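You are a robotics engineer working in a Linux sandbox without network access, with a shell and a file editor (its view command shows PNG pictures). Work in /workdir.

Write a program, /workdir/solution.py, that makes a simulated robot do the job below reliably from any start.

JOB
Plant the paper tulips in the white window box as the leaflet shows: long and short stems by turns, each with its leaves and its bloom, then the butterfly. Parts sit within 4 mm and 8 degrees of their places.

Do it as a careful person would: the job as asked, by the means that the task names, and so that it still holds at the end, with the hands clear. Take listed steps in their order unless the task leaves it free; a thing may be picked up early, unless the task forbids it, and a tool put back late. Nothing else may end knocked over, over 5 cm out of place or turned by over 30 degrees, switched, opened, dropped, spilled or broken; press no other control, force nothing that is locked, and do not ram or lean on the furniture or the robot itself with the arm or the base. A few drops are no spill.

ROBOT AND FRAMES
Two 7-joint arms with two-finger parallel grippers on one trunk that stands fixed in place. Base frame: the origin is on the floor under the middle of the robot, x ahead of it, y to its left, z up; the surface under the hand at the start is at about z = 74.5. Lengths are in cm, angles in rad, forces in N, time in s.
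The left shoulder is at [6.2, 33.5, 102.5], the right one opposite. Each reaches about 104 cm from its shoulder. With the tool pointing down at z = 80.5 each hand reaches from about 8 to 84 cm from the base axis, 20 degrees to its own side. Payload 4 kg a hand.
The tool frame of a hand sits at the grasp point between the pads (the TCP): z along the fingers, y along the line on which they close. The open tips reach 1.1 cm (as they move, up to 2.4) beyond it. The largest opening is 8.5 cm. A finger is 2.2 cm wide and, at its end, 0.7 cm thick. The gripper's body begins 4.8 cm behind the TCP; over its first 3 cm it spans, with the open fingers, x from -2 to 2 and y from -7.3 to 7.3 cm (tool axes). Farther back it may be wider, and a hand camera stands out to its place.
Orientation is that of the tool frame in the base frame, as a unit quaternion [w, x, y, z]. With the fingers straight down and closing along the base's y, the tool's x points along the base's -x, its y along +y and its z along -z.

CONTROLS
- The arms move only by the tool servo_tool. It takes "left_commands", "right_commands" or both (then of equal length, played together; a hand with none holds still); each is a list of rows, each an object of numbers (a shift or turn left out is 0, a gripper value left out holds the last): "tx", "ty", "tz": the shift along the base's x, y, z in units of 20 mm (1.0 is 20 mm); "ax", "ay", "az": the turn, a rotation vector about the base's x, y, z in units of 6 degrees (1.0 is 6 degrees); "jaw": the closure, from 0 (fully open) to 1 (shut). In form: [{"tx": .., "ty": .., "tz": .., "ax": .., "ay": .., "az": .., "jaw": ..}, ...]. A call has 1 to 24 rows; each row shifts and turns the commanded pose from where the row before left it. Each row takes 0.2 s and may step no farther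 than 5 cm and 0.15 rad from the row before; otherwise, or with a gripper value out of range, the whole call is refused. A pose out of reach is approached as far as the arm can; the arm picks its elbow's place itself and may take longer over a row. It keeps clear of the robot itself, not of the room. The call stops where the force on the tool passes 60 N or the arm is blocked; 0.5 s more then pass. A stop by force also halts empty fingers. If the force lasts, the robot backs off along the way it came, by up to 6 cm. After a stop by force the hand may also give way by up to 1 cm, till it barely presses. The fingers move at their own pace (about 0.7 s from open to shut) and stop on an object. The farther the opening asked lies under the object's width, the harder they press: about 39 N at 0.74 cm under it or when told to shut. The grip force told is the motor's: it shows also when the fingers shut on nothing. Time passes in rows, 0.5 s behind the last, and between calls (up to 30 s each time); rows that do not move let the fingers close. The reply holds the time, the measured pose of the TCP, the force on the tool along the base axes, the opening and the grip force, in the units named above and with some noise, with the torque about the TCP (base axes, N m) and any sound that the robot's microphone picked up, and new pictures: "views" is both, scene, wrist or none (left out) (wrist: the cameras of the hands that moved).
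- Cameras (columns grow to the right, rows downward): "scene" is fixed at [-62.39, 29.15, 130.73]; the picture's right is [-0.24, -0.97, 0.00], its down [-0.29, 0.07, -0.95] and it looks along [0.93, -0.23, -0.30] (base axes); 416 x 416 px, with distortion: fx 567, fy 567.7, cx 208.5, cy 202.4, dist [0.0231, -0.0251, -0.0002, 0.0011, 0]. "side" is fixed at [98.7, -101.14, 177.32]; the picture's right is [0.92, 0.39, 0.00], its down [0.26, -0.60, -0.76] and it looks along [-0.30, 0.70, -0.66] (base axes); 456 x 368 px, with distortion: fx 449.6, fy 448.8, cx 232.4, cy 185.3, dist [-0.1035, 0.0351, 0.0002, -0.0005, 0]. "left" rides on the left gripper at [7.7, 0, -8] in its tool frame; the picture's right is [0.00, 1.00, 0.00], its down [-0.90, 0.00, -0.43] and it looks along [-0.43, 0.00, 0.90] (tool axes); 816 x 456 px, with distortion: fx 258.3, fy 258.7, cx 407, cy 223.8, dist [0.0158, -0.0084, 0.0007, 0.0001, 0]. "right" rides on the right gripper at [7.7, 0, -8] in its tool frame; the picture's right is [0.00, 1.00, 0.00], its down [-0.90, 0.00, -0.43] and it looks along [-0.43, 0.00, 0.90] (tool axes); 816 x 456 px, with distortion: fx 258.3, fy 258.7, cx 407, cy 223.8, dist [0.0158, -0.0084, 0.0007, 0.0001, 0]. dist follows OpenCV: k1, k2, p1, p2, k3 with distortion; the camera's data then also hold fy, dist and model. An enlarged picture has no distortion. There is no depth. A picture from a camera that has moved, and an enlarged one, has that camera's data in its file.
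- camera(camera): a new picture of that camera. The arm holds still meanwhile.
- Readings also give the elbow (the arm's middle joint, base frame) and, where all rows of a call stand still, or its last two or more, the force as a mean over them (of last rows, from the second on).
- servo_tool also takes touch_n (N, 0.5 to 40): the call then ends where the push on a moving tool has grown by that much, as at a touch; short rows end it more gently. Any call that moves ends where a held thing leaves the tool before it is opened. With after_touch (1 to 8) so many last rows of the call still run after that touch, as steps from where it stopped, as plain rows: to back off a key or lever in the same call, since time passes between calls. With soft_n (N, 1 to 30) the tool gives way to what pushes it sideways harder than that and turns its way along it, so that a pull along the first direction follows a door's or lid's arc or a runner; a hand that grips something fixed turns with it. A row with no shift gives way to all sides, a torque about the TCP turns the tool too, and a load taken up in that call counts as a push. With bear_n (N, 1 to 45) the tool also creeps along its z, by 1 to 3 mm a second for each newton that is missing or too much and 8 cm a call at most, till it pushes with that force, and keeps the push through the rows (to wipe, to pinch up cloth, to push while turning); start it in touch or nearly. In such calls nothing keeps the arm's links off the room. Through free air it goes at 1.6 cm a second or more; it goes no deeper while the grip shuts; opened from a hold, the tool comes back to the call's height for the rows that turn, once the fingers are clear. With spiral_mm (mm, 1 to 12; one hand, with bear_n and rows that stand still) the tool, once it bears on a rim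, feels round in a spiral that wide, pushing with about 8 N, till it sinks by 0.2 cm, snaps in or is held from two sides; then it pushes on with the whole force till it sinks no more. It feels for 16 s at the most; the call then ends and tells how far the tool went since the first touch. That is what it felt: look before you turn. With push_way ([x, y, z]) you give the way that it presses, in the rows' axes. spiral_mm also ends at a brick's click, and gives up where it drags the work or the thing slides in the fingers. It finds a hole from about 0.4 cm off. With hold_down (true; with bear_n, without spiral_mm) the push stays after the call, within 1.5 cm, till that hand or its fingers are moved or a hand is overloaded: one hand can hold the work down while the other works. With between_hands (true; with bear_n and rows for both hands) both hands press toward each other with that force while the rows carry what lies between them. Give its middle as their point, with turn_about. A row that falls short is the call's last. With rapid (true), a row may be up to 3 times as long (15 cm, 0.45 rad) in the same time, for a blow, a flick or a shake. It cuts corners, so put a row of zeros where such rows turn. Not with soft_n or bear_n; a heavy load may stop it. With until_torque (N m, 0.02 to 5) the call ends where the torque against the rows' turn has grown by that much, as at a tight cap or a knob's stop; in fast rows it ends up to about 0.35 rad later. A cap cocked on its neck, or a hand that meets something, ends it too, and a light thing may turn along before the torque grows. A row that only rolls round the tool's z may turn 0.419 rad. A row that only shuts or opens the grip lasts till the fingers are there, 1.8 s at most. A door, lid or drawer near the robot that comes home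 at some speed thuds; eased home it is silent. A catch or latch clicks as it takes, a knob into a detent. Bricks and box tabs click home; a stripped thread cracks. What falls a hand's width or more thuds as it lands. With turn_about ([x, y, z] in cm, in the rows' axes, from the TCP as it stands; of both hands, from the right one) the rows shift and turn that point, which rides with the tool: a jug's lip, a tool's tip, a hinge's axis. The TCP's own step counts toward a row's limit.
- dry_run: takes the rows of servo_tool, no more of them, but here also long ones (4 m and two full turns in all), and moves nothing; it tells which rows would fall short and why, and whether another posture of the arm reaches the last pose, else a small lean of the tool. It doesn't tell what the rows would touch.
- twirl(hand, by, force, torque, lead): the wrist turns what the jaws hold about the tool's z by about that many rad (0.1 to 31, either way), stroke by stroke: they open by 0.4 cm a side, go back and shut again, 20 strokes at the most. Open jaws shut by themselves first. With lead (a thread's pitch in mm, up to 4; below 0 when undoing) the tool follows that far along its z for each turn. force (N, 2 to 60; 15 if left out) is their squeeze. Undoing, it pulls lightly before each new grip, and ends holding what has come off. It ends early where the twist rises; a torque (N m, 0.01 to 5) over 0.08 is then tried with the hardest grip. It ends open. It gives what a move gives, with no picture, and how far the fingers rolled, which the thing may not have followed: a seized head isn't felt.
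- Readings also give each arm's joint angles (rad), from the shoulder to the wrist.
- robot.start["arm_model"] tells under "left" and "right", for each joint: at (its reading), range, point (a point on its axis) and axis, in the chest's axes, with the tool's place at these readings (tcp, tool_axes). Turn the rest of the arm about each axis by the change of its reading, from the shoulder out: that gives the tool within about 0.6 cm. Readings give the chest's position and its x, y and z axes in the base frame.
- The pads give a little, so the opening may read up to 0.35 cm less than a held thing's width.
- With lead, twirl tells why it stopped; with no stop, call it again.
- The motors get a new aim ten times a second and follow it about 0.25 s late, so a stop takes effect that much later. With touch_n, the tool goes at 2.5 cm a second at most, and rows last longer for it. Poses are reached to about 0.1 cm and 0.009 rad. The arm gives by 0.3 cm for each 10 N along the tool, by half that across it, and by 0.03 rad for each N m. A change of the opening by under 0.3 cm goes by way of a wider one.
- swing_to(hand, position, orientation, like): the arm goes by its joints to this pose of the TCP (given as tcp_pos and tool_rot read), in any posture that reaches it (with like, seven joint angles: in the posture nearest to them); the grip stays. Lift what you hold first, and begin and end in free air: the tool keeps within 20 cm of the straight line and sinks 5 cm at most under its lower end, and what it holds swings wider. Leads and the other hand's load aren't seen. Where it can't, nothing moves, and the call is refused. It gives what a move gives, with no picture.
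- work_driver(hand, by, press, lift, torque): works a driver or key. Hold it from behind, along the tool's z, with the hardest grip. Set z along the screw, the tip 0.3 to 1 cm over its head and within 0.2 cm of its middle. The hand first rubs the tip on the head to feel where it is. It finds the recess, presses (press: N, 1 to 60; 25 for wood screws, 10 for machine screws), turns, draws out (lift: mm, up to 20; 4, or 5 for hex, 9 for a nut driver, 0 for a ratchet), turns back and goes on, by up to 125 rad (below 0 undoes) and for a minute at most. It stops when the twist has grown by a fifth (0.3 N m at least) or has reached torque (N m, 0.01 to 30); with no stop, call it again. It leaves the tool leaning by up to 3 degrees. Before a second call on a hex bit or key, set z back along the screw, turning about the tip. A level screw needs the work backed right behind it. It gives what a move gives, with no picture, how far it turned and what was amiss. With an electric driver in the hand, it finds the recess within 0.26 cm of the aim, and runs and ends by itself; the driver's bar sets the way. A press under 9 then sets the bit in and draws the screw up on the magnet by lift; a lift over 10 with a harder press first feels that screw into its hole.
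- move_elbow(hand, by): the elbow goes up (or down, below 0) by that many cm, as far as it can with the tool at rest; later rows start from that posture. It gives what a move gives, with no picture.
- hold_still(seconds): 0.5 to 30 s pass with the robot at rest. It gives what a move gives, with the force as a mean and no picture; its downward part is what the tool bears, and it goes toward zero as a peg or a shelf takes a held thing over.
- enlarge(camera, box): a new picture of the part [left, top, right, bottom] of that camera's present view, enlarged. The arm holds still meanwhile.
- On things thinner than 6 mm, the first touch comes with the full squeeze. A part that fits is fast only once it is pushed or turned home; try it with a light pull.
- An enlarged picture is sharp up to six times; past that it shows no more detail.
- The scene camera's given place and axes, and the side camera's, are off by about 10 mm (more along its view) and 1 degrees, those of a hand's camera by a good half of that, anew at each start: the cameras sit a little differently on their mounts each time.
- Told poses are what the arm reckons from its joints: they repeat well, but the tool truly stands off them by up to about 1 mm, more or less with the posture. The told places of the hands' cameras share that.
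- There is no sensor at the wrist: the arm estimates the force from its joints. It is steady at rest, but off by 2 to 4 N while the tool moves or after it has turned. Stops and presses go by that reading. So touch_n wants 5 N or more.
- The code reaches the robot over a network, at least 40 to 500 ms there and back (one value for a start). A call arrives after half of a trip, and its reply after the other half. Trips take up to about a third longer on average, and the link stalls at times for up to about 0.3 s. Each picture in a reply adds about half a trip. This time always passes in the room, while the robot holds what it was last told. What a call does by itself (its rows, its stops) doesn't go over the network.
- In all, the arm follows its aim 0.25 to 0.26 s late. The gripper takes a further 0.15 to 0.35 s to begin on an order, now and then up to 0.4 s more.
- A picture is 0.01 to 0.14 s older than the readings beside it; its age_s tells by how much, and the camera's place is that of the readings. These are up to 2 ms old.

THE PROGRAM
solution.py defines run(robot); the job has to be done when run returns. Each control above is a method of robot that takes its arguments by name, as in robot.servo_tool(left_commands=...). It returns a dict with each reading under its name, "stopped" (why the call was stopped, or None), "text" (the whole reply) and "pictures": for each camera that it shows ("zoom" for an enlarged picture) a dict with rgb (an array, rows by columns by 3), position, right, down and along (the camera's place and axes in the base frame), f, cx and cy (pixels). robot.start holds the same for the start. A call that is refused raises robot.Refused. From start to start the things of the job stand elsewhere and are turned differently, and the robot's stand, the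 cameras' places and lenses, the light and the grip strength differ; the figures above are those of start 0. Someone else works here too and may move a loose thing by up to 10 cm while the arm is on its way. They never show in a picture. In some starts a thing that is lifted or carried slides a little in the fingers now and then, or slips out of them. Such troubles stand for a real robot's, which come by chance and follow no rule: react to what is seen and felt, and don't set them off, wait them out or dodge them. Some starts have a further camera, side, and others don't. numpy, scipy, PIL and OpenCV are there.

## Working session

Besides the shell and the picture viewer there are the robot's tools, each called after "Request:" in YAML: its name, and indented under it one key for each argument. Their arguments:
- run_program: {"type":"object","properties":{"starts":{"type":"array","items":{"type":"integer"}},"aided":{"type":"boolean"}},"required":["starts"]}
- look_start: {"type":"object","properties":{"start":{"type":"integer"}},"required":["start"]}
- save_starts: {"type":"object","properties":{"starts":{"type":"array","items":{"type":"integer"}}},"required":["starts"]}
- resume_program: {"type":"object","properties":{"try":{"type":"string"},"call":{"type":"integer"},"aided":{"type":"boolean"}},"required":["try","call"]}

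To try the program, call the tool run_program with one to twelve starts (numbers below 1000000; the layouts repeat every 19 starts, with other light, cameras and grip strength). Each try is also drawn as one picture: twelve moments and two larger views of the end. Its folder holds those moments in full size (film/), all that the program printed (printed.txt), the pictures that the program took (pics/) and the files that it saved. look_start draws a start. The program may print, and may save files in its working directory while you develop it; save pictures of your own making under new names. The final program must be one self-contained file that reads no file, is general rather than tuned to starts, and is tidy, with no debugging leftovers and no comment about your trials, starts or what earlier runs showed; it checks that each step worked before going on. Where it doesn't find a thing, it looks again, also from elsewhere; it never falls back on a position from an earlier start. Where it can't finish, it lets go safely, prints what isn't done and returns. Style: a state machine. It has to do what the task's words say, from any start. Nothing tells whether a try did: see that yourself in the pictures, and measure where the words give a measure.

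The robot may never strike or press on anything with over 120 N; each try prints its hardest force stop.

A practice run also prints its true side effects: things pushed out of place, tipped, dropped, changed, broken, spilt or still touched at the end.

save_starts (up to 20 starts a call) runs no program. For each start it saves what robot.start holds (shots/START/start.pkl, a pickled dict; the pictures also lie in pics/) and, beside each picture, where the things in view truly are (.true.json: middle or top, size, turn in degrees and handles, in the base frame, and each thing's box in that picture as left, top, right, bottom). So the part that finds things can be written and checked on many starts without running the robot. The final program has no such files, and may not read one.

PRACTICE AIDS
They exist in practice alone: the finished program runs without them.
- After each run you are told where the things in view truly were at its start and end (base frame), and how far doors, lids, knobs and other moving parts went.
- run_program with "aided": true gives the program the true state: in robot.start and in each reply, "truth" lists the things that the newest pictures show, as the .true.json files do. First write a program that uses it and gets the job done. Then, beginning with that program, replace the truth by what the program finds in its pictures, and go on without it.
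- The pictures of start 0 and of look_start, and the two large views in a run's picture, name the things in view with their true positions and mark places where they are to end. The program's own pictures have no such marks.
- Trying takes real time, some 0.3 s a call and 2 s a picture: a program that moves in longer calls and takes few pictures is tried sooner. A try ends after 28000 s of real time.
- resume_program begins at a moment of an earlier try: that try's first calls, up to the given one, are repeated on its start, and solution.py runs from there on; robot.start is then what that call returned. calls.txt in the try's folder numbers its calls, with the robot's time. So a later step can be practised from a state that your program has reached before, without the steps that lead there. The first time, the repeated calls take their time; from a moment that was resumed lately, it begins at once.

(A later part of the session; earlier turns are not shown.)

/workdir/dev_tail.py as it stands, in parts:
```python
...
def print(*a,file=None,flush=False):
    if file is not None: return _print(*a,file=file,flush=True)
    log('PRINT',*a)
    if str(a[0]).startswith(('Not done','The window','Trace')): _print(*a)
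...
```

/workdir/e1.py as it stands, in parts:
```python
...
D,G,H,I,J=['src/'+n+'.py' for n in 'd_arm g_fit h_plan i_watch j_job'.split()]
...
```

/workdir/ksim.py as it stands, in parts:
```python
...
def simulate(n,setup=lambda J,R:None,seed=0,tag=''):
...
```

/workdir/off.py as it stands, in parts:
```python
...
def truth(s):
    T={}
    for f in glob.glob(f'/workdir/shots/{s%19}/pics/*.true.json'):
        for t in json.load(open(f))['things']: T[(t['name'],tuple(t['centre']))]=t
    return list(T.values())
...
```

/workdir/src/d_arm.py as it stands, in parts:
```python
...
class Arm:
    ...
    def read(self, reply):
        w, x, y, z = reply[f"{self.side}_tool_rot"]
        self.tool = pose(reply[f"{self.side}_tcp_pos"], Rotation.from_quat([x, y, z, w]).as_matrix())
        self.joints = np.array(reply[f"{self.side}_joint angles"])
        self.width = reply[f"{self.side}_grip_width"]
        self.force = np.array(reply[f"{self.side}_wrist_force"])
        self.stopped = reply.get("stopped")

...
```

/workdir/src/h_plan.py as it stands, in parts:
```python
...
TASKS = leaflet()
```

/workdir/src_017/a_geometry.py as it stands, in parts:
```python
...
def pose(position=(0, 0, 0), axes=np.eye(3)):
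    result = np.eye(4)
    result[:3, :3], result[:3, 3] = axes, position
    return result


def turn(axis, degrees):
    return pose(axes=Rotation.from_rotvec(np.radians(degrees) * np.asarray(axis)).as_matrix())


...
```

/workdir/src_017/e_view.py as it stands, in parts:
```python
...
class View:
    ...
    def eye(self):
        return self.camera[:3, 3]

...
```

```bash
cd /workdir; cat src/g_fit.py
```

```text
# ---------------------------------------------------------------------------------------------
# Fitting a part's shape to pictures


def outline(view, shape, place):
    """Points on the shape's outline in a view, their outward normals, and the piece of each."""
    scale = view.focal / view.project(carry(place, shape.middle))[1]
    points, normals, owners, hulls = [], [], [], []
    for index, piece in enumerate(shape.pieces):
        corners = carry(place, piece)
        order, pixels = view.hull(corners)
        sides = np.roll(pixels, -1, 0) - pixels
        outward = unit(sides[:, ::-1] * (1, -1))
        ends = np.cumsum(length(sides))
        marks = np.linspace(0, ends[-1], int(np.clip(ends[-1] / scale / 0.25, 4, 200)), endpoint=False) + 0.01
        side = np.minimum(np.searchsorted(ends, marks), len(ends) - 1)
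        left = ((ends[side] - marks) / (length(sides)[side] + 1e-9))[:, None]
        points.append(left * corners[order[side]] + (1 - left) * corners[np.roll(order, -1)[side]])
        normals.append(outward[side])
        owners.append(np.full(len(side), index))
        hulls.append((outward, (outward * pixels).sum(1)))
    points, normals, owners = map(np.concatenate, (points, normals, owners))
    beyond = view.project(points)[0] + 1.5 * normals
    free = np.all([(beyond @ outward.T - limits).max(1) > 0 for outward, limits in hulls], axis=0)
    return points[free], normals[free], owners[free]


@dataclass
class Tally:
    """How many points of an outline lie on an edge, how many do not, and what share of it shows."""
    agreeing: int
    failing: int
    shown: float

    @property
    def confirms(self):
        return self.shown > 0.2 and self.agreeing > 1.5 * self.failing

    @property
    def refutes(self):
        return self.shown > 0.3 and self.agreeing < 0.7 * self.failing


class Sight:
    """What one view can tell of one part."""

    def __init__(self, view, part, place, scene):
        self.view, self.part, self.screens = view, part, scene.screens()
        depth = view.project(carry(place, part.shape.middle))[1]
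        self.clutter = view.cover(other for other in scene.located(but=[part])
                                  if other.colour == part.colour or view.project(other.middle)[1] < depth)

    def edges(self, place, reach):
        """The outline's points that show, their normals, the offsets in cm of the edges seen beside
        them, the blur of these in cm, and the share of the outline that shows."""
        view, part = self.view, self.part
        points, normals, owners = outline(view, part.shape, place)
        pixels, depth = view.project(points)
        shown = view.shows(points, self.screens) & ~view.read(self.clutter, pixels)
        points, normals, owners, pixels, depth = (v[shown] for v in (points, normals, owners, pixels, depth))
        scale, offsets = view.focal / depth, np.full(len(points), np.inf)
        wooden = (owners == 0) & (part.shape is BUTTERFLY)
        for colour, some in (("wood", wooden), (part.colour, ~wooden)):
            if some.any():
                offsets[some] = view.edge_offsets(pixels[some], normals[some], colour, reach * scale.mean())
        return points, normals, offsets / scale, 0.25 / scale + 0.002 * depth + 0.01, shown.sum() / max(len(shown), 1)

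    def tally(self, place, slack=0.05):
        points, _, offsets, blur, shown = self.edges(place, 0.4 + 1.5 * slack)
        stretch = length(points - self.view.eye) / self.view.project(points)[1]
        agreeing = int((np.abs(offsets) < slack * stretch + 1.5 * blur).sum())
        return Tally(agreeing, len(offsets) - agreeing, shown)

    def equations(self, place, reach, within):
        """Weighted rows that tie a small motion, in the frame within, to the edges."""
        points, normals, offsets, blur, _ = self.edges(place, reach)
        found = np.isfinite(offsets)
        points, normals, offsets, blur = (v[found] for v in (points, normals, offsets, blur))
        local = carry(inverse(self.view.camera), points)
        ways = np.c_[normals, -(normals * local[:, :2]).sum(1) / local[:, 2]] @ self.view.camera[:3, :3].T
        ways = ways @ within[:3, :3]
        weights = 0.35 / blur / (1 + (offsets / np.maximum(0.4 * reach, 2 * blur)) ** 2)
        return np.c_[ways, np.cross(carry(inverse(within), points), ways), offsets] * weights[:, None]


@dataclass
class Guess:
    """An expected place, with the spread of its shifts (cm) and turns (degrees) in some frame."""
    place: np.ndarray
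    within: np.ndarray
    spread: tuple = (2, 2, 2, 40, 40, 40)


def fit_place(sights, guess, reaches, start=None):
    """The place at which a part's outline best lies on the edges in all the views."""
    place = guess.place if start is None else start
    stiffness = 1 / np.r_[guess.spread[:3], np.radians(guess.spread[3:])]
    for reach in reaches:
        within = place @ inverse(guess.place) @ guess.within
        change = inverse(guess.within) @ within
        stray = np.r_[change[:3, 3], rotation_between(np.eye(4), change)]
        rows = np.vstack([np.c_[np.diag(stiffness), -stray * stiffness], np.diag([2, 2, 2, 6, 6, 6, 0])[:6],
                          *(sight.equations(place, reach, within) for sight in sights)])
        step = np.linalg.lstsq(rows[:, :6], rows[:, 6], rcond=None)[0]
        place = within @ twisted(np.eye(4), step, np.zeros(3)) @ inverse(within) @ place
    return place


def resting_guess(part, place, scene):
    """What to expect of a part near this place: that it is in a hole, on a stem, upright on a table, or none of these."""
    if part.shape in STEMS and place[2, 2] < 0:
        place = place @ part.shape.symmetries[-1]
    upright = frame(place[:3, 3], scene.kit[:3, 1] if part.shape in STEMS else place[:3, 1], Z)
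    height = place[2, 3] - scene.kit[2, 3]
    holes = carry(scene.kit, np.vstack([HOLES, RACK_HOLES]))
    nearest = length(holes[:, :2] - carry(place, part.shape.core * Z)[:2]).argmin()
    if part.shape in RODS and place[2, 2] > 0.9 and length((holes[nearest] - place[:3, 3])[:2]) < 2.2:
        foot = holes[nearest] - (HOLE_DEPTH if nearest < len(HOLES) else RACK_LEVEL) * Z
        if part.shape is BUTTERFLY and nearest >= len(HOLES):
            waist = foot + RACK_LEVEL / 2 * Z
            return Guess(pose(waist - RACK_LEVEL / 2 * place[:3, 2], place[:3, :3]), pose(waist), (0.1, 0.1, 0.15, 8, 8, 40))
        return Guess(pose(foot, upright[:3, :3]), pose(holes[nearest]), (0.1, 0.1, 0.15, 2, 2, 40))
    mouth = scene.mouth(part, place)
    if mouth is not None and height > SOIL_LEVEL - 1:
        on_stem = pose((*mouth[:2], place[2, 3]), upright[:3, :3])
        return Guess(on_stem, on_stem, (0.2, 0.2, 1, 2, 2, 40))
    spot = carry(inverse(scene.kit), place[:3, 3])[:2]
    if place[2, 2] > 0.99 and abs(height) < 0.5 and min(*(spot - MAT[0][:2]), *(MAT[1][:2] - spot)) > 1.5:
        return Guess(moved(upright, -height * Z), pose(place[:3, 3]), (2, 2, 0.12, 0.4, 0.4, 40))
    if place[2, 2] > 0.99 and height < 0.5:
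        return Guess(upright, upright, (2, 2, 2, 0.4, 0.4, 40))
    return Guess(place, pose(carry(place, part.shape.middle)))


def refit(part, place, sights, scene):
    """The part's place by these sights, starting from a rough one."""
    for reaches in ((0.9, 0.7, 0.5, 0.4), (0.3, 0.2, 0.15, 0.15)):
        place = fit_place(sights, resting_guess(part, place, scene), reaches)
    return scene.threaded(part, place)


def spread_of(sights, point):
    """The widest angle between the lines of sight to a point, in degrees."""
    rays = unit(np.reshape([sight.view.eye - point for sight in sights], (-1, 3)))
    return np.degrees(np.arccos(np.clip((rays @ rays.T).min(initial=1), -1, 1)))


HELD_REACHES = (0.8, 0.6, 0.4, 0.3, 0.2, 0.15, 0.15)


def fit_gripped(view, part, scene):
    """The place of an upright part that has been gripped and not yet lifted."""
    sight = Sight(view, part, part.place, scene)
    place = fit_place([sight], Guess(part.place, pose(part.middle), (0.2, 0.2, 0.15, 0.5, 0.5, 4)), HELD_REACHES)
    return place if sight.tally(place).confirms else part.place


def fit_held(view, part, scene):
    """The place of the part in the fingers; None if the view refutes it. It most likely sits as it did,
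    else it has slid a little, else it has sagged and swung about the pads, else it sits askew."""
    sight, pads = Sight(view, part, part.place, scene), backed(view.tool, -1.3)

    def slid(sag, *degrees):
        return twisted(part.place, np.r_[-sag * Z, pads[:3, :3] @ np.radians(degrees)], pads[:3, 3])

    def merit(place):
        _, _, offsets, blur, _ = sight.edges(place, 0.3)
        return (np.exp(-(offsets / (1.5 * blur)) ** 2) - 0.3).sum()

    swung = [slid(sag, 0, swing, 0) for sag, swing in product((0, 0.8, 1.8), (0, -10, 10, -25, 25, -45, 45))]
    askew = [slid(0, *degrees) for degrees in product((0, -14, 14), repeat=3)]
    usual = [(1, (0.1, 0.15, 0.1, 1.5, 1.5, 1.5), swung[:1]), (0.93, (0.25, 0.25, 0.25, 5, 5, 5), swung[:3]),
             (0.82, (1, 0.15, 1, 3, 20, 3), swung)]
    for cases in (usual, [(1, (0.4, 0.3, 0.4, 15, 15, 15), askew)]):
        fits = [(odds, fit_place([sight], Guess(part.place, pads, spread), HELD_REACHES, start))
                for odds, spread, starts in cases for start in starts]
        best = max(fits, key=lambda fit: fit[0] * merit(fit[1]))[1]
        if sight.tally(best).confirms:
            return best
        if not sight.tally(part.place, 0.2).refutes:
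            return part.place
    return None


# ---------------------------------------------------------------------------------------------
# Searching for parts

CELL = 0.5
SEARCH_CORNER, SEARCH_CELLS = np.array([-33, -31, -4.5]), np.array([204, 132, 60])


@lru_cache(maxsize=None)
def all_turns():
    """Orientations about 20 degrees apart."""
    return np.array([turn(Z, heading) @ turn(Y, tilt) @ turn(Z, spin)
                     for tilt in range(10, 180, 20) for spin in range(0, 360, 20)
                     for heading in np.linspace(0, 360, round(18 * np.sin(np.radians(tilt))), endpoint=False)])


class ColourHull:
    """The cells of space that have a colour in two views or more, and lack it in hardly any."""

    def __init__(self, views, colour, scene):
        self.views, self.grid = views, scene.kit @ pose(SEARCH_CORNER)
        self.screens, self.solids = scene.screens(), Boxes(scene.fixtures())
        coarse = np.argwhere(np.ones(SEARCH_CELLS // 3)) * 3 + 1
        near = self.holds(self.misses(coarse, colour), 1.2).reshape(SEARCH_CELLS // 3)
        cells = np.argwhere(np.kron(ndimage.binary_dilation(near), np.ones((3, 3, 3), bool)))
        cells = cells[self.solids.gap(self.points(cells)) > -0.3]
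        misses = self.misses(cells, colour)
        self.doubt = np.ones(SEARCH_CELLS, np.float32)
        self.doubt[tuple(cells.T)] = (np.nansum(np.minimum(misses, 1), 0) + 0.3) / (np.isfinite(misses).sum(0) + 1)
        cells = cells[self.holds(misses, 0)]
        self.cells = cells[self.screens.gap(self.points(cells)) > 0.7]

    def points(self, cells):
        return carry(self.grid, CELL * cells)

    def misses(self, cells, colour):
        """How far each view has each cell outside the colour, in cm; nan where it cannot tell."""
        result = np.full((len(self.views), len(cells)), np.nan, np.float32)
        for row, view in zip(result, self.views):
            own = view.mask(colour)
            if colour == "blue":
                own = ndimage.binary_closing(own, np.ones((11, 11)))
            outside = cv2.distanceTransform((~own).astype(np.uint8), cv2.DIST_L2, 3)
            others = np.any([view.mask(name) for name in COLOURS if name not in (colour, "wood")], axis=0)
            others = ndimage.binary_dilation(others) & (outside > 0)
            for first in range(0, len(cells), 8000):
                points = self.points(cells[first:first + 8000])
                pixels, depth = view.project(points)
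                known = view.shows(points, self.screens) & ~view.read(others, pixels)
                row[first:first + 8000][known] = (view.read(outside, pixels) * depth / view.focal)[known]
        return result

    @staticmethod
    def holds(misses, slack):
        votes = (misses < 0.2 + slack).sum(0)
        return (votes >= 2) & ((misses > 0.4 + slack).sum(0) <= votes // 5)

    def take_lump(self, known):
        """The largest connected group of cells that no known part accounts for; None if there is none."""
        for part in known:
            skin = cKDTree(carry(part.place, part.shape.skin))
            self.cells = self.cells[skin.query(self.points(self.cells), distance_upper_bound=1.2)[0] > 1.2]
        filled = np.zeros(SEARCH_CELLS, bool)
        filled[tuple(self.cells.T)] = True
        labels = ndimage.label(filled, np.ones((3, 3, 3)))[0][tuple(self.cells.T)]
        largest = labels == np.bincount(labels, minlength=1).argmax()
        return self.cells[largest] if largest.sum() >= 12 else None

    def discard(self, lump):
        self.cells = self.cells[cKDTree(lump).query(self.cells)[0] > 0]

    def places(self, shape, lump, turns, count):
        """Different places for a shape in a lump, with these turns, at which it best keeps within the colour."""
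        origins, probes = lump[np.argsort(self.doubt[tuple(lump.T)], kind="stable")[:400]], shape.points
        if shape is BUTTERFLY:
            origins = np.round(lump.mean(0)).astype(int) + np.array(list(product((-1, 0, 1), (-1, 0, 1), range(-2, 3))))
            probes = probes[probes[:, 1] > 0.45]
        probes = probes[::len(probes) // 40 + 1] - shape.core
        strides = np.array(self.doubt.strides) // self.doubt.itemsize
        offsets = np.round(carry(turns, probes) / CELL).astype(int) @ strides
        cost = np.array([self.doubt.take(origin + offsets, mode="clip").mean(1) for origin in origins @ strides])
        places, cost = moved(turns, CELL * origins[cost.argmin(0)]) @ pose(-shape.core), cost.min(0)
        if shape is BUTTERFLY:
            stick = carry(places, line((0, 0, 0.5), (0, 0, 9), 1.3)).reshape(-1, 3) / CELL
            misses = np.nan_to_num(np.minimum(self.misses(stick, "wood"), 1), nan=0.3).mean(0)
            cost += 0.3 * (misses + (self.solids.gap(self.points(stick)) < 0)).reshape(len(places), -1).mean(1)
        found = []
        for place in self.grid @ places[np.argsort(cost)[:200]]:
            if len(found) < count and all(shape.distance(place, other) > 0.5 * shape.radius for other in found):
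                found.append(place)
        return found

    def starts(self, shape, lump):
        """Likely places for a shape in a lump: at rest on a table, or leaning anyhow."""
        count = 9 if shape is BUTTERFLY else 1 if shape in STEMS else 2
        resting = [self.places(shape, lump, np.array(turns_about_z(36)) @ rest, count) for rest in shape.rests]
        return sum(resting, []) + self.places(shape, lump, all_turns(), count + 1)


class Match:
    """A part's best fit to some views from a rough place, and how well the views bear it out."""

    def __init__(self, part, start, views, scene):
        self.part, self.views, self.scene = part, views, scene
        sights = [Sight(view, part, start, scene) for view in views]
        self.place = refit(part, start, sights, scene)
        tallies = [sight.tally(self.place) for sight in sights]
        self.sights = [sight for sight, tally in zip(sights, tallies) if tally.confirms]
        self.agreeing, self.failing = sum(t.agreeing for t in tallies), sum(t.failing for t in tallies)
        self.score, self.middle = self.agreeing - self.failing, carry(self.place, part.shape.middle)

    @property
    def passes(self):
        """Whether views from different sides confirm it."""
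        in_the_open = Boxes(self.scene.fixtures()).gap(self.middle) > 0
        return in_the_open and self.score > 40 and spread_of(self.sights, self.middle) > 12

    @property
    def convinces(self):
        return self.passes and self.agreeing > 4 * self.failing

    def improved(self, hops):
        """The best of this match and those from places near it. The hops are in the part's frame."""
        starts = [self.place @ twisted(np.eye(4), hop, self.part.shape.middle) for hop in hops]
        return best_of([self, *(Match(self.part, start, self.views, self.scene) for start in starts)])

    def adopt(self):
        self.part.place, self.part.sights = self.place, []
        for sight in self.sights:
            self.part.keep(sight)


SPINS = np.outer((-0.6, 0.6), np.eye(6)[5])
HOPS = np.vstack([size * np.eye(6) for size in (-1, 1)] + [size * np.eye(6)[3:] for size in (-0.5, 0.5)])


def best_of(matches):
    return max(matches, key=lambda match: match.score)


def best_match(part, starts, points, views, scene):
    """The best match from these starts near some points."""
    def evidence(view):
        pixels, depth = view.project(points)
        return (view.read(view.mask(part.colour), pixels) & view.contains(pixels)).sum() * (view.focal / depth.mean()) ** 0.3

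    sights = [Sight(view, part, starts[0], scene) for view in sorted(views, key=evidence)[-3:]]
    places = [fit_place(sights, resting_guess(part, start, scene), (1.2, 0.9, 0.7, 0.5, 0.3)) for start in starts]
    places.sort(key=lambda place: sum(t.failing - t.agreeing for t in (sight.tally(place) for sight in sights)))
    best = best_of(Match(part, place, views, scene) for place in places[:3])
    return best if part.shape in STEMS else best.improved(SPINS)


def search(scene, views):
    """Locates those missing parts that show in two or more of the views."""
    for colour in dict.fromkeys(part.colour for part in scene.missing()):
        hull = ColourHull(views, colour, scene)
        for _ in range(16 if colour == "green" else 3):
            lump = hull.take_lump(scene.located())
            wanted = {part.name: part for part in scene.missing() if part.colour == colour}
            if lump is None or not wanted:
                break
            points = hull.points(lump)
            match = best_of(best_match(part, hull.starts(part.shape, lump) + likely_places(part, points, scene), points, views, scene)
                            for part in wanted.values())
            for _ in range(2):
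                if match.sights and not match.convinces:
                    match = match.improved(HOPS)
            if match.passes:
                match.adopt()
            else:
                hull.discard(lump)


def likely_places(part, points, scene):
    """Of the places that the leaflet gives for such a part, those near the points."""
    places = [scene.kit @ task.place for task in TASKS if task.name == part.name]
    return [place for place in places if length(points - carry(place, part.shape.core)).min() < 2]
```

```bash
cd /workdir; cat src/d_arm.py; cat t47.py
```

```text
# ---------------------------------------------------------------------------------------------
# Moving an arm


class Setback(Exception):
    """A step did not work."""


class NoWay(Setback):
    """The hand finds no clear way to a pose."""


def hand_pose(position, heading, tilt):
    """The tool pose with the fingers down, tilted away from the robot, and the camera on the far side."""
    return moved(turn(Z, heading) @ turn(Y, -tilt) @ turn(X, 180), position)


@lru_cache(maxsize=None)
def roomy_postures(side):
    """Postures with the hand high over the table."""
    toward = np.sign(SHOULDERS[side][1])
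    spots = ((44, 22 * toward, 118), (60, 5 * toward, 122), (46, -4 * toward, 120))
    tools = [hand_pose(spot, 0, tilt) @ spin for spot in spots for tilt in (0, 40, 80) for spin in turns_about_z(4)]
    joints, cost, _ = all_postures(side, np.array(tools))
    upright = len(ELBOW_SWIVELS) // 2
    return joints[:, :, upright][np.isfinite(cost[:, :, upright])]


class Trip:
    """The ways to a tool pose. The servo leads the hand out of the clutter and into it;
    in the open, the servo or a swing of the joints carries it over."""

    STEP, TOP = 1.3, SURFACE_HEIGHT + 42
    MOVES = np.array([move for move in product((-1, 0, 1), (-1, 0, 1), (0, 1)) if any(move)])

    def __init__(self, arm, obstacles, opening, load=None):
        self.arm, self.side, self.obstacles, self.opening, self.load = arm, arm.side, obstacles, opening, load
        self.swings = {}

    def gaps(self, tools):
        return self.obstacles.hand_gap(tools, self.opening, self.load)

    def is_clear(self, path, margin, growth=0.15):
        """Whether the hand keeps the margin, or near the ends as much as it has there."""
        gaps = self.gaps(path)
        come = np.r_[0, np.cumsum(length(np.diff(path[:, :3, 3], axis=0)) + angle_between(path[1:], path[:-1]) / 5)]
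        needed = np.minimum(gaps[0] + growth * come, max(gaps[-1], 0.5) + growth * (come[-1] - come)) - 0.3
        return (gaps >= np.minimum(needed, margin)).all()

    def way_up(self, tool):
        """Tool poses in small steps from this one up into the open, or as high as a way is found."""
        queue, seen, best = [(0, 0, [(0, 0, 0)], self.gaps(tool[None])[0])], {(0, 0, 0)}, [(0, 0, 0)]
        while queue and len(seen) < 2500 and tool[2, 3] + self.STEP * best[-1][2] < self.TOP:
            _, cost, trail, widest = heappop(queue)
            best = trail if trail[-1][2] > best[-1][2] else best
            cells = [cell for cell in map(tuple, trail[-1] + self.MOVES) if cell not in seen]
            if cells:
                seen.update(cells)
                tools = moved(np.tile(tool, (len(cells), 1, 1)), self.STEP * np.array(cells))
                for cell, gap, strain in zip(cells, self.gaps(tools), best_postures(self.side, tools)[0]):
                    if gap >= min(widest - 0.25, 1.2) and np.isfinite(strain):
                        total = cost + length(np.subtract(cell, trail[-1])) + max(2.5 - gap, 0) + strain / 2
                        heappush(queue, (total - 4 * cell[2], total, trail + [cell], max(widest, gap)))
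        return moved(np.tile(tool, (len(best), 1, 1)), self.STEP * np.array(best))

    def track(self, joints, path):
        """The joint angles along a path, as far as the servo follows it with the arm clear of the room."""
        track, elbows = follow(self.side, joints, path)
        clear = self.obstacles.arm_gap(path[:len(track)], elbows) > 1 if len(track) else []
        return track[:np.argmin([*clear, False])]

    def goal_postures(self, onward):
        """Joint angles at the start of a path from which the servo can follow it, the nearest and easiest first."""
        found = []
        for guide in {len(onward) // 2, 0}:
            joints, cost, _ = (values[0] for values in all_postures(self.side, onward[guide][None]))
            cost = cost + 0.15 * ((joints - self.arm.joints) ** 2).sum(-1)
            for branch, swivel in enumerate(cost.argmin(1)):
                if np.isfinite(cost[branch, swivel]):
                    back = self.track(joints[branch, swivel], onward[guide::-1])
                    if len(back) > guide and len(self.track(back[-1], onward)) == len(onward):
                        found.append((cost[branch, swivel], back[-1]))
        found = [joints for _, joints in sorted(found, key=lambda entry: entry[0])]
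        return [joints for i, joints in enumerate(found) if all(length(joints - other) > 1 for other in found[:i])][:3]

    def arc(self, first, last):
        """The tool's poses and the elbow's places in a swing."""
        frames = [arm_frames(self.side, joints) for joints in line(first, last, 0.06)]
        return np.array([tool for tool, _, _ in frames]), np.array([points[3] for _, _, points in frames])

    def can_swing(self, postures):
        for first, last in zip(postures, postures[1:]):
            key = (*first, *last)
            if key not in self.swings:
                arc, elbows = self.arc(first, last)
                before_trunk = min(arc[:, 0, 3].min(), backed(arc, HAND_LENGTH)[:, 0, 3].min()) > 14
                self.swings[key] = before_trunk and self.obstacles.arm_gap(arc, elbows).min() > 1 and self.is_clear(arc, 2.5, 0.3)
            if not self.swings[key]:
                return False
        return True

    def sweep(self, postures):
        """How high a swing takes the tool, plus how far it strays aside."""
        places = self.arc(*postures)[0][:, :3, 3]
        return places[:, 2].max() + cKDTree(line(places[0, :2], places[-1, :2], 1)).query(places[:, :2])[0].max()

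    def can_servo(self, leave, arrive, onward, with_ease):
        across = straight_path([leave[-1], arrive[-1]], 1.5)
        if not self.is_clear(across, 1.5):
            return False
        path = np.vstack([leave, across, arrive[::-1], onward])
        track = self.track(self.arm.joints, path)
        if len(track) < len(path) or not with_ease:
            return len(track) == len(path)
        joints, (strain, elbow) = track[-len(onward)], best_postures(self.side, onward[:1])
        return length(arm_frames(self.side, joints)[2][3] - elbow[0]) < 18 and joint_strain(joints) < strain[0] + 1

    def ways(self, goal, then, low):
        """The ways, lowest first: the poses to leave by, the postures to swing through, and the poses to arrive by.
        A load goes aslant where it can, so that it is not high up near the table's edge."""
        def up_to(way, height):
            return way[:np.searchsorted(way[:, 2, 3], height - 0.1) + 1]

        start, onward = self.arm.tool, straight_path([goal, *then], 2.0)
        if self.can_servo(start[None], goal[None], onward, with_ease=True):
            yield start[None], [], goal[None]
        ends = self.goal_postures(onward)
        if not ends:
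            return
        out, into = self.way_up(start), self.way_up(goal)
        firsts = np.vstack([self.arm.joints, self.track(self.arm.joints, out)[1:]])
        lasts = [np.vstack([end, self.track(end, into)[1:]]) for end in ends]
        heights = np.unique(np.minimum(max(start[2, 3], goal[2, 3]) + np.array([0, 4, 9, 15, 22, 40]), self.TOP))
        rises, unease = ([], 25) if self.load is None else ([0, 4, 9], 6)
        options = []
        for height in heights:
            leave, arrive = up_to(out[:len(firsts)], height), up_to(into, height)
            swings = [[firsts[len(leave) - 1], last[len(arrive) - 1]] for last in lasts if len(last) >= len(arrive)]
            options += [(self.sweep(swing) + 4 + joint_strain(swing[1]), leave, swing, arrive, True) for swing in swings]
            for top, with_ease in product({height, *np.minimum(start[2, 3] + rises, height)}, (True, False)):
                options.append(((top + height) / 2 + unease * (not with_ease), up_to(leave, top), [], arrive, with_ease))
        for height, leave, swing, arrive, with_ease in sorted(options, key=lambda option: option[0]):
            if low and height > heights[0] + 14:
                return
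            if self.can_swing(swing) if swing else self.can_servo(leave, arrive, onward, with_ease):
                yield leave, swing, arrive
        for count, last in product(() if low else (1, 2), lasts):
            chains = ([firsts[-1], *stops, last[-1]] for stops in product(roomy_postures(self.side), repeat=count))
            for swing in filter(self.can_swing, sorted(chains, key=lambda swing: length(np.diff(swing, axis=0)).sum())[:300]):
                yield out[:len(firsts)], swing, into[:len(last)]


def corners_of(path):
    """The poses of a path without those that it runs straight through."""
    steps = np.diff(path[:, :3, 3], axis=0)
    return [tool for tool, bend in zip(path, [1, *length(np.diff(steps, axis=0)), 1]) if bend > 0.01]


class Arm:
    def __init__(self, robot, side):
        self.robot, self.side = robot, side
        self.camera_error = np.eye(4)
        self.calibrated = self.parked = False
        self.read(robot.start)
        self.opening = self.width

    @property
    def reluctance(self):
        """The cost of using this arm. The right one does the work wherever it can."""
        return 0 if self.side == "right" else 2 if self.calibrated else 5

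    @property
    def lowest(self):
        return carry(self.tool, hand_shape(round(self.width, 1)).corners)[:, 2].min()

    def read(self, reply):
        w, x, y, z = reply[f"{self.side}_tool_rot"]
        self.tool = pose(reply[f"{self.side}_tcp_pos"], Rotation.from_quat([x, y, z, w]).as_matrix())
        self.joints = np.array(reply[f"{self.side}_joint angles"])
        self.width = reply[f"{self.side}_grip_width"]
        self.force = np.array(reply[f"{self.side}_wrist_force"])
        self.stopped = reply.get("stopped")

    def play(self, rows, **options):
        """Runs servo rows; False if they were stopped."""
        for first in range(0, len(rows), 24):
            try:
                self.read(self.robot.servo_tool(**{f"{self.side}_commands": rows[first:first + 24]}, **options))
            except self.robot.Refused as refusal:
                raise Setback(f"the move was refused ({refusal})")
            if self.stopped:
                return False
        return True

    def jaw(self, opening):
        self.opening = float(np.clip(opening, 0, FULL_OPENING))
        return {"jaw": 1 - self.opening / FULL_OPENING}

    def glide(self, stops, pace=4.0, opening=None, **options):
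        """Moves along straight lines through the stops, by pace cm a row."""
        rows = []
        for start, end in zip([self.tool, *stops], stops):
            path = straight_path([start, end], pace, min(0.14, 0.06 * pace))
            shift, swivel = (path[1] - start)[:3, 3] / 2, np.degrees(rotation_between(start, path[1])) / 6
            row = dict(zip(("tx", "ty", "tz", "ax", "ay", "az"), map(float, (*shift, *swivel))))
            rows += [dict(row) for _ in path[1:]] + [{"tx": 0.0}]
        if opening is not None:
            rows[0].update(self.jaw(opening))
        return self.play(rows[:-1], **options)

    def set_fingers(self, opening):
        self.play([self.jaw(opening), {"tx": 0.0}])

    def sink(self, height, pace, touch):
        """Goes straight down until the TCP is at this height; False if it touches something first."""
        return self.tool[2, 3] < height + 0.03 or self.glide([moved(self.tool, (height - self.tool[2, 3]) * Z)], pace, touch_n=touch)

    def withdraw(self, shift, obstacles):
        """Shifts the hand as far as the way is clear and the joints can follow."""
        trip, path = Trip(self, obstacles, self.width), straight_path([self.tool, moved(self.tool, shift)], 1.5)
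        path = path[:len(follow(self.side, self.joints, path)[0])]
        while len(path) > 1 and not trip.is_clear(path, 0.5, 0):
            path = path[:-1]
        if len(path) > 1:
            self.glide([path[-1]], pace=2.0)

    def is_at(self, goal, tolerance=0.6):
        return length((goal - self.tool)[:3, 3]) < tolerance and angle_between(goal, self.tool) < 4 * tolerance

    def settle(self, goal, point, tolerance=0.05):
        """Trims the pose until a point of the tool frame is where the goal pose puts it."""
        for _ in range(4):
            miss = carry(goal, point) - carry(self.tool, point)
            skew = angle_between(goal, self.tool) > 0.7
            if length(miss * (1, 1, 0.4)) < tolerance and not skew:
                break
            self.glide([goal if skew else moved(self.tool, miss)], pace=1.0)

    def swing(self, postures):
        """Goes by the joints through the postures, in short stretches; False if that is refused or stopped."""
        for first, last in zip(postures, postures[1:]):
            for joints in np.linspace(first, last, int(np.abs(last - first)[:6].max() / 1.2) + 2)[1:]:
                tool = arm_frames(self.side, joints)[0]
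                x, y, z, w = Rotation.from_matrix(tool[:3, :3]).as_quat().tolist()
                try:
                    self.read(self.robot.swing_to(hand=self.side, position=tool[:3, 3].tolist(),
                                                  orientation=[w, x, y, z], like=joints.tolist()))
                except self.robot.Refused:
                    return False
                if self.stopped or np.abs(self.joints - joints).max() > 0.5:
                    return False
        return True

    def travel(self, goal, obstacles, opening=None, load=None, then=(), low=False):
        """Goes to the goal by a clear way, if asked by a low one, in a posture that can go on through the poses in then."""
        self.parked = False
        for failures in range(6):
            trip = Trip(self, obstacles, max(opening or 0, self.width), load)
            ways = list(islice(trip.ways(goal, then, low), failures // 2 + 1))
            if not ways:
                break
            leave, postures, arrive = ways[-1]
            out, into = corners_of(leave)[1:], corners_of(arrive[::-1])
            if not postures:
                self.glide(out + into, opening=opening)
            elif self.glide(out) and self.swing(postures):
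                self.glide(into, opening=opening)
            if self.stopped:
                raise Setback(f"stopped on the way ({self.stopped})")
            if self.is_at(goal):
                return
        raise NoWay("no clear way")

    def photograph(self, points=None):
        """A view of the hand camera: all of it, or enlarged round some points."""
        whole = np.array([816, 456])
        half, middle = whole / 2, whole / 2
        if points is not None:
            local = carry(inverse(self.tool @ CAMERA_MOUNT @ self.camera_error), points)
            pixels = middle + 258 * local[:, :2] / np.maximum(local[:, 2:], 2)
            half = half * np.clip(((np.ptp(pixels, axis=0) + 36) / whole).max(), 0.18, 1)
            middle = np.clip((pixels.min(0) + pixels.max(0)) / 2, half, whole - half)
        box = np.round([*(middle - half), *(middle + half)]).astype(int).tolist()
        return View(self.robot.enlarge(camera=self.side, box=box)["pictures"]["zoom"], self)


"""random drops in the stand-in"""
exec(open('ksim.py').read().split("if __name__")[0])
ALL=list(TASKS);tour=lambda arm,scene,points,count,earlier=():list(earlier)
def one(seed):
    rng=np.random.default_rng(seed);n=int(rng.integers(19));k=int(rng.choice([1,2,3,4,9,9,9,9,10,11,12,13,14,15,15]));info=[]
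    def setup(J,R):
        S=J.scene;free=list(S.parts)
        for t in ALL[:k+1]:
            p=next(p for p in free if p.name==t.name);free.remove(p);R.truth[p]=S.kit@t.place
        for q in S.parts: q.place=R.truth[q]
        O=S.obstacles(but=[p])
        while True:
            r=int(rng.integers(len(p.shape.rests)))
            if p.shape in RODS and r==0: continue
            rest=turn(Z,rng.uniform(0,360))@p.shape.rests[r]
            rest=moved(rest,-carry(rest,p.shape.middle)*(1,1,0)-carry(rest,p.shape.corners)[:,2].min()*Z)
            xy=rng.normal((14,0),(16,9));z=4.6 if abs(xy[1])<3.3 and -3.3<xy[0]<30.5 else 0.25 if xy[1]>11 else 0
            if not(-22<xy[0]<48 and -21<xy[1]<14): continue
            P=S.kit@moved(rest,(*xy,z));pts=carry(P,p.shape.points)
            if O.solids.gap(pts).min()>-.05 and O.tree.query(pts)[0].min()>.25: break
        R.truth[p]=P;TASKS[:]=ALL[:k+1];info.append('%s k%d rest%d at %s ax %s'%(p.name,k,r,kp(J,carry(P,p.shape.middle)),(S.kit[:3,:3].T@P[:3,2]).round(1)))
        J.will_be_walled_in=lambda p:False
    TASKS[:]=ALL
    ok,h,o=simulate(n,setup,seed,'d%d'%seed)
    print(h.split('swings')[0]+h.split('swings')[1].split('carry')[0][2:],info[0],'cpu'+h.split('cpu')[1],flush=True)
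    if not ok or VERB: print('\n'.join(o))
if __name__=='__main__':
    for seed in (range(*map(int,sys.argv[1].split(':'))) if ':' in sys.argv[1] else map(int,sys.argv[1:])): one(seed)
```

```bash
cd /workdir; cat src/c_kit.py
```

```text
# ---------------------------------------------------------------------------------------------
# The kit. Its frame lies on the mat under hole 1, with x along the row and y toward the leaflet.

SURFACE_HEIGHT = 74.5
MAT_THICKNESS = 0.9
SOIL_LEVEL, HOLE_DEPTH, SOCKET_DEPTH = 4.5, 3.5, 2.0
HOLES = np.array([(x, 0, SOIL_LEVEL) for x in (0, 5.5, 11, 16.5, 22, 27.7)])
RACK_LEVEL = 2.65
RACK_HOLES = np.array([(-14, y, RACK_LEVEL) for y in np.arange(-16.5, 9, 5)])
PEGS = [(x, -15) for x in np.arange(-0.5, 28, 7)] + [(40.8, y) for y in np.arange(-17, 10, 6.5)]
MAT = ((-23.3, -22.3, -MAT_THICKNESS), (49.6, 31, 0))
WINDOW_BOX = ((-3.5, -3.5, 0), (30.8, 3.5, SOIL_LEVEL + 0.1))
RACK = ((-15.5, -18.7, 0), (-12.5, 10.7, RACK_LEVEL))
TABLE = ((-24.8, -23.8, -40), (52.2, 34, -MAT_THICKNESS))
NEXT_TABLE = ((52.2, -44, -40), (140, 34, -2.9))
CHEST = ((-20, -47, 0), (17, 47, 74.5))
WALL = ((-200, 34, -75), (200, 80, 150))
CLOTH = (((57.3, 1.5, -3), (80, 16, 7)), ((60, -5, -3), (80, 1.5, 5)))
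LEAFLET_FOOT = ((-7.2, 11.2, 0), (34.6, 30.8, 0.25))
LEAFLET_LEAN = pose((0, 11, 0)) @ turn(X, -30)
LEAFLET = (((-7.2, 0, 0), (34.6, 0.7, 30.5)), ((1.0, 0, 0), (26.4, 12, 30.5)))
BLOOM_ORDER = ("red", "yellow", "pink", "purple", "orange")


class Shape:
    """A kind of part: its convex pieces, the turns that leave it as it was, a point in its thick,
    and the ways that point down when it rests on a table."""

    def __init__(self, pieces, symmetries, core, downs):
        self.pieces = [np.array(piece, float) for piece in pieces]
        self.symmetries, self.core = np.array(symmetries), np.array(core)
        self.rests = [inverse(frame((0, 0, 0), X + 2 * Y, -np.array(down))) for down in downs]
        self.corners = np.vstack(self.pieces)
        self.skin = self.sample(0.2)
        self.points = self.thin_out(np.vstack([self.corners, self.skin]), 0.55)
        self.middle = self.skin.mean(0)
        self.radius = length(self.corners - self.middle).max()

    def sample(self, spacing):
        points = []
        for piece in self.pieces:
            for a, b, c in piece[ConvexHull(piece).simplices]:
                points += [line(a, end, spacing) for end in line(b, c, spacing)]
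        return self.thin_out(np.vstack(points), spacing)

    @staticmethod
    def thin_out(points, spacing):
        """Some of the points, earlier ones by choice, with none of the rest farther than the spacing."""
        kept, tree = np.ones(len(points), bool), cKDTree(points)
        for i, point in enumerate(points):
            if kept[i]:
                kept[tree.query_ball_point(point, spacing)] = False
                kept[i] = True
        return points[kept]

    def distance(self, first, second):
        """How far the shape's corners are apart at two places, at most, with its symmetries allowed for."""
        return length(carry(first @ self.symmetries, self.corners) - carry(second, self.corners)).max(1).min()

    def most_like(self, place, other):
        """Of the poses that put the shape at this place, the one that is turned most like the other."""
        alike = place @ self.symmetries
        return alike[angle_between(alike, other).argmin()]


def turns_about_z(count):
    return [turn(Z, 360 * i / count) for i in range(count)]


def round_piece(*rings):
    angles = np.radians(np.arange(0, 360, 22.5))
    return [(r * np.cos(a), r * np.sin(a), z) for r, z in rings for a in angles]


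def square_piece(*rings):
    return [(x * half, y * half, z) for half, z in rings for x in (-1, 1) for y in (-1, 1)]


def stem_shape(size):
    rod = round_piece((0.33, 0), (0.5, 0.4), (0.5, size - 0.4), (0.33, size))
    ends = (np.eye(4), pose((0, 0, size)) @ turn(X, 180))
    return Shape([rod], [end @ spin for end in ends for spin in turns_about_z(24)], (0, 0, size / 2), [-Z, X])


def leaf_shape():
    half = np.array([(0, 3.41, 7.0), (1.3, 1.67, 4.43), (1.03, 1.03, 2.4), (0, 0.92, 0.86)])
    half = np.vstack([half, half + (0, 0.08, -0.03)])
    blades = [half * (x, y, 1) for x in (-1, 1) for y in (-1, 1)]
    sleeve = square_piece((0.88, 0), (1.03, 2.8))
    return Shape([sleeve] + blades, turns_about_z(2), (0, 0, 1.5), [-Z, (1, 0, -0.1), (0, 0.94, -0.35)])


def bloom_shape():
    body = square_piece((0.85, 0), (1.65, 1.15), (1.65, 2.25), (1.55, 3.03))
    bud = square_piece((0.9, 3.03)) + [(0, 0, 4.73)]
    petal = [(1.85, 0, 5.0), (1.55, 1.55, 3.03), (1.55, -1.55, 3.03), (1.65, 0, 2.25), (1.1, 0, 3.03)]
    petals = [carry(spin, petal) for spin in turns_about_z(4)]
    return Shape([body, bud] + petals, turns_about_z(4), (0, 0, 2.2), [-Z, (1, 0, -0.05), Z])


def butterfly_shape():
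    stick = round_piece((0.24, 0), (0.4, 0.4), (0.4, 9.85))
    upper = np.array([(0.2, 0.55, 10.32), (2.49, 1.18, 11.77), (2.19, 1.13, 9.6), (0.2, 0.55, 9.3)])
    lower = np.array([(0.2, 0.55, 9.15), (1.8, 1.02, 9.4), (1.89, 1.05, 8.0), (0.71, 0.7, 7.42)])
    wings = [np.vstack([wing, wing + (0, 0.14, 0)]) * (x, 1, 1) for wing in (upper, lower) for x in (-1, 1)]
    return Shape([stick] + wings, [np.eye(4)], (0, 0.8, 9.7), [-Z, (0, 0.99, -0.1), (0.55, -0.83, 0), (-0.55, -0.83, 0)])


LONG_STEM, SHORT_STEM = stem_shape(16), stem_shape(13)
LEAF, BLOOM, BUTTERFLY = leaf_shape(), bloom_shape(), butterfly_shape()
STEMS = (LONG_STEM, SHORT_STEM)
RODS = (*STEMS, BUTTERFLY)


@dataclass(eq=False)
class Part:
    """One loose part: its place (None when that is unknown), the sights that bear it out,
    and the viewpoints from which this place has been doubted."""
    name: str
    shape: Shape
    colour: str
    place: np.ndarray = None
    sights: list = field(default_factory=list)
    doubted: bool = False
    alarms: list = field(default_factory=list)

    @property
    def leeway(self):
        """How far off its outline may seem, which grows with each false alarm."""
        return 0.1 * min(len(self.alarms), 3)

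    @property
    def middle(self):
        return carry(self.place, self.shape.middle)

    @property
    def points(self):
        return carry(self.place, self.shape.points)

    def doubt(self, view):
        """Doubts the place on account of a view, unless a view from there has raised a false alarm before."""
        if all(length(view.eye - eye) > 4 for eye in self.alarms):
            self.doubted = True
            self.alarms.append(view.eye)

    def keep(self, sight):
        """Adds a sight, and beyond six drops the one that tells least."""
        self.sights.append(sight)
        if len(self.sights) > 6:
            rays = np.array([sight.view.eye - self.middle for sight in self.sights])
            apart = length(unit(rays)[:, None] - unit(rays)) + 9 * np.eye(len(rays))
            del self.sights[(apart.min(1) / length(rays))[:-1].argmin()]


def kit_parts():
    parts = [Part("long stem", LONG_STEM, "green") for _ in range(3)]
    parts += [Part("short stem", SHORT_STEM, "green") for _ in range(2)]
    parts += [Part("leaf pair", LEAF, "green") for _ in range(5)]
    parts += [Part(f"{colour} bloom", BLOOM, colour) for colour in BLOOM_ORDER]
    return parts + [Part("butterfly", BUTTERFLY, "blue")]


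@lru_cache(maxsize=None)
def fixture_points():
    """The kit's thin and sharp fixtures as points: pegs, upper edges, and the leaflet's free sides."""
    points = [line((x, y, 0.3), (x, y, 1.8), 0.8) + 0.3 * SIGNS[i] * (1, 1, 0) for x, y in PEGS for i in (0, 2, 4, 6)]
    for low, high in (WINDOW_BOX, RACK):
        ring = [(low[0], low[1]), (high[0], low[1]), (high[0], high[1]), (low[0], high[1])]
        points += [line((*a, high[2]), (*b, high[2]), 1.0) for a, b in zip(ring, ring[1:] + ring[:1])]
    (left, _, _), (right, thickness, top) = LEAFLET[0]
    sheet = [line((left, 0, top), (right, 0, top), 1.5)]
    sheet += [line((x, thickness / 2, 0), (x, thickness / 2, top), 0.6) for x in (left, right)]
    sheet += [line((x, 0, 0), (x, 0, top), 2.0) for inset in (1.5, 3.5, 6) for x in (left + inset, right - inset)]
    return np.vstack([*points, carry(LEAFLET_LEAN, np.vstack(sheet))])


class Obstacles:
    """What a hand has to keep clear of: solid boxes and clouds of points."""

    def __init__(self, blocks, points=()):
        self.solids = Boxes(blocks)
        self.points = np.vstack([np.full((1, 3), 1e3), *points]).astype(np.float32)
        self.tree = cKDTree(self.points)

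    def gap(self, points):
        return np.minimum(self.solids.gap(points), self.tree.query(points, distance_upper_bound=9)[0])

    def hand_gap(self, tools, opening, load=None):
        """The least gap round the hand at each tool pose. A load is given by points in the tool frame.

        The finger tips may come closer to a solid than the rest, so their gap counts fourfold."""
        hand = hand_shape(round(float(opening), 1))
        probes = hand.corners
        if load is not None:
            probes = np.vstack([probes, load])
            hand = Boxes(hand.blocks + [bounding_block(load)])
        weights = np.where(np.arange(len(probes)) < 4 * len(SIGNS), 4, 1)
        gaps = np.empty(len(tools))
        for some in np.array_split(np.arange(len(tools)), len(tools) // 200 + 1):
            gaps[some] = (self.solids.gap(carry(tools[some], probes)) * weights).min(1)
            some = some[gaps[some] > -2]
            gaps[some] = np.minimum(gaps[some], cloud_gap(hand, tools[some], self.points))
        return gaps

    def arm_gap(self, tools, elbows):
        wrists = backed(tools, HAND_LENGTH)[:, None, :3, 3]
        probes = wrists + np.linspace(0, 1, 6)[:, None] * (elbows[:, None] - wrists)
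        return self.gap(probes).min(1) - ARM_RADIUS


def bounding_block(points):
    middle = points.mean(0)
    within = pose(middle, np.linalg.svd(points - middle, full_matrices=False)[2].T)
    local = carry(inverse(within), points)
    return block(local.min(0), local.max(0), within)


def cloud_gap(boxes, tools, points, enough=3.0):
    """The least gap between boxes that ride on the tool and a cloud of points, for each tool pose."""
    local = carry(inverse(tools).astype(np.float32), points)
    near = ((local > boxes.corners.min(0) - enough) & (local < boxes.corners.max(0) + enough)).all(-1)
    gaps = np.full(near.shape, enough, np.float32)
    gaps[near] = boxes.gap(local[near])
    return np.minimum(gaps.min(1), enough)


class Scene:
    """What is known of the table."""

    def __init__(self):
        self.kit = None
        self.parts = kit_parts()

    def located(self, but=()):
        return [part for part in self.parts if part.place is not None and part not in but]

    def missing(self):
        return [part for part in self.parts if part.place is None]

    def fixtures(self):
        """The fixed things as boxes, the low ones first."""
        level = (MAT, LEAFLET_FOOT, NEXT_TABLE, TABLE, WINDOW_BOX, RACK, WALL, *CLOTH)
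        solids = [block(*corners, self.kit) for corners in level]
        return solids + [block(*corners, self.kit @ LEAFLET_LEAN) for corners in LEAFLET] + [block(*CHEST)]

    def screens(self):
        """The fixed things that can hide a part."""
        return Boxes(self.fixtures()[3:])

    def obstacles(self, but=(), keep_above=None, more=()):
        if self.kit is None:
            return Obstacles([block((-200, -200, 0), (200, 200, SURFACE_HEIGHT + 25))])
        solids = self.fixtures()
        if keep_above is not None:
            solids.append(block((TABLE[0][0] - 8, -50, -60), (*NEXT_TABLE[1][:2], keep_above), self.kit))
        return Obstacles(solids, [carry(self.kit, fixture_points()), *(part.points for part in self.located(but)), *more])

    def mouth(self, part, place):
        """The upper end of the hole or stem that a part at this place is in or on, or None."""
        ends = list(carry(self.kit, np.vstack([HOLES, RACK_HOLES])))
        if part.shape not in RODS:
            ends = [carry(stem.place, 2 * stem.shape.core) for stem in self.located() if stem.shape in STEMS]
        ends = [end for end in ends if length((end - place[:3, 3])[:2]) < 0.9 and end[2] > place[2, 3] > self.kit[2, 3] - 0.5]
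        return ends[0] if ends and place[2, 2] > 0.95 else None

    def threaded(self, part, place):
        """The place made true to the box's hole, for a part that the hole or its stem guides; else as it is."""
        mouth = self.mouth(part, place)
        if mouth is None or place[2, 2] < 0.99 or mouth[2] < max(place[2, 3] + 1.2, self.kit[2, 3] + SOIL_LEVEL - 0.5):
            return place
        return frame((*mouth[:2], place[2, 3]), place[:3, 1], Z)
```

```bash
cd /workdir; cat > t58.py <<'EOF'
"""twists in the stand-in"""
exec(open('ksim.py').read().split("if __name__")[0])
ALL=list(TASKS);tour=lambda arm,scene,points,count,earlier=():list(earlier)
VERB=True
def one(n,upto,k,deg,dz=0):
    def setup(J,R):
        S=J.scene;free=list(S.parts)
        for i,t in enumerate(ALL[:upto]):
            p=next(p for p in free if p.name==t.name);free.remove(p);R.truth[p]=S.kit@t.place@(pose((0,0,dz))@turn(Z,deg) if i==k else np.eye(4))
        TASKS[:]=ALL[:upto]
    TASKS[:]=ALL
    ok,h,o=simulate(n,setup,0,'t')
    print(h,(upto,k,deg,dz));print('\n'.join(o),flush=True)
for a in [(0,16,5,25),(1,16,7,-40),(3,16,6,80),(0,16,12,20),(1,16,10,40),(2,16,15,35),(3,16,15,170),(4,10,8,30),(5,16,11,0,.8),(5,16,8,0,.8)]: one(*a)
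EOF
OMP_NUM_THREADS=1 timeout 550 python t58.py
```

```text
OK  L0t picks 1 t 32 swings 2 gap (0.25, 'twist', 'leaf pair') carry n 0 z 0/0 off 0.00 cpu 1  (16, 5, 25, 0)
  pick leaf pair[1 0 7] r c5.9 w2.5 t55 a89
BAD L1t picks 3 t 101 swings 0 gap (-19.29, 'release', 'leaf pair') carry n 134 z 21/36 off 0.00 cpu 16  (16, 7, -40, 0)
  pick pink bloom[11  0 17] r c4.9 w3.5 t45 a0 CLEAR
    -> [ 34 -10   0] up1.0 t44 a56
  pick leaf pair[11  0  7] r c7.7 w1.5 t70 a75 CLEAR
    -> [ 24 -10   0] up1.0 t70 a75
  pick pink bloom[ 34 -11   2] r c0.5 w3.5 t44 a57
choose: no way to fetch a leaf pair
Not done: leaf pair at hole 3
BAD L3t picks 3 t 103 swings 0 gap (-15.76, 'put_down', 'leaf pair') carry n 96 z 21/33 off 0.00 cpu 17  (16, 6, 80, 0)
  pick yellow bloom[ 6  0 14] r c5.4 w3.5 t0 a0 CLEAR
    -> [ -6 -10   0] up1.0 t0 a177
  pick leaf pair[5 0 7] r c9.8 w3.3 t70 a89 CLEAR
    -> ORIGIN[6 0 4] up1.0 t69 a90
  pick yellow bloom[ -6 -10   2] r c0.9 w3.5 t0 a82
choose: no way to fetch a leaf pair
Not done: leaf pair at hole 2
OK  L0t picks 1 t 34 swings 0 gap (1.25, 'twist', 'red bloom') carry n 0 z 0/0 off 0.00 cpu 0  (16, 12, 20, 0)
  pick red bloom[ 0  0 17] r c0.4 w3.5 t45 a19
BAD L1t picks 1 t 42 swings 0 gap (-19.29, 'put_down', 'yellow bloom') carry n 56 z 23/28 off 0.00 cpu 11  (16, 10, 40, 0)
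  pick yellow bloom[ 5  0 14] r c8.1 w3.7 t12 a44 CLEAR
    -> [ 34 -11   0] up1.0 t11 a45
choose: no way to fetch a yellow bloom
Not done: yellow bloom at hole 2
OK  L2t picks 1 t 32 swings 0 gap (1.01, 'release', 'butterfly') carry n 0 z 0/0 off 0.00 cpu 1  (16, 15, 35, 0)
  pick butterfly[28  0  8] r c1.1 w0.8 t70 a124
OK  L3t picks 2 t 84 swings 6 gap (0.7, 'approach', 'butterfly') carry n 0 z 0/0 off 0.00 cpu 5  (16, 15, 170, 0)
  pick butterfly[28  0  8] r c16.9 w0.8 t34 a-160
  pick butterfly[28  0  8] r c1.1 w0.8 t50 a-165
OK  L4t picks 2 t 85 swings 4 gap (0.33, 'grasp', 'leaf pair') carry n 84 z 19/27 off 0.00 cpu 141 {'refused': 2} (10, 8, 30, 0)
  pick leaf pair[16  1  9] r c12.0 w0.7 t63 a132
    -> [ -6 -10   0] up1.0 t25 a152
  pick leaf pair[ -6 -11   3] r c0.8 w2.5 t55 a116
choose: max() iterable argument is empty
choose: max() iterable argument is empty
choose: max() iterable argument is empty
choose: max() iterable argument is empty
choose: max() iterable argument is empty
choose: max() iterable argument is empty
OK  L5t picks 1 t 38 swings 4 gap (0.35, 'grasp', 'purple bloom') carry n 0 z 0/0 off 0.00 cpu 0  (16, 11, 0, 0.8)
  pick purple bloom[17  0 15] r c3.8 w3.5 t89 a90
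OK  L5t picks 1 t 29 swings 0 gap (0.8, 'twist', 'leaf pair') carry n 0 z 0/0 off 0.00 cpu 1  (16, 8, 0, 0.8)
  pick leaf pair[17  0  8] r c0.5 w2.5 t55 a90
```

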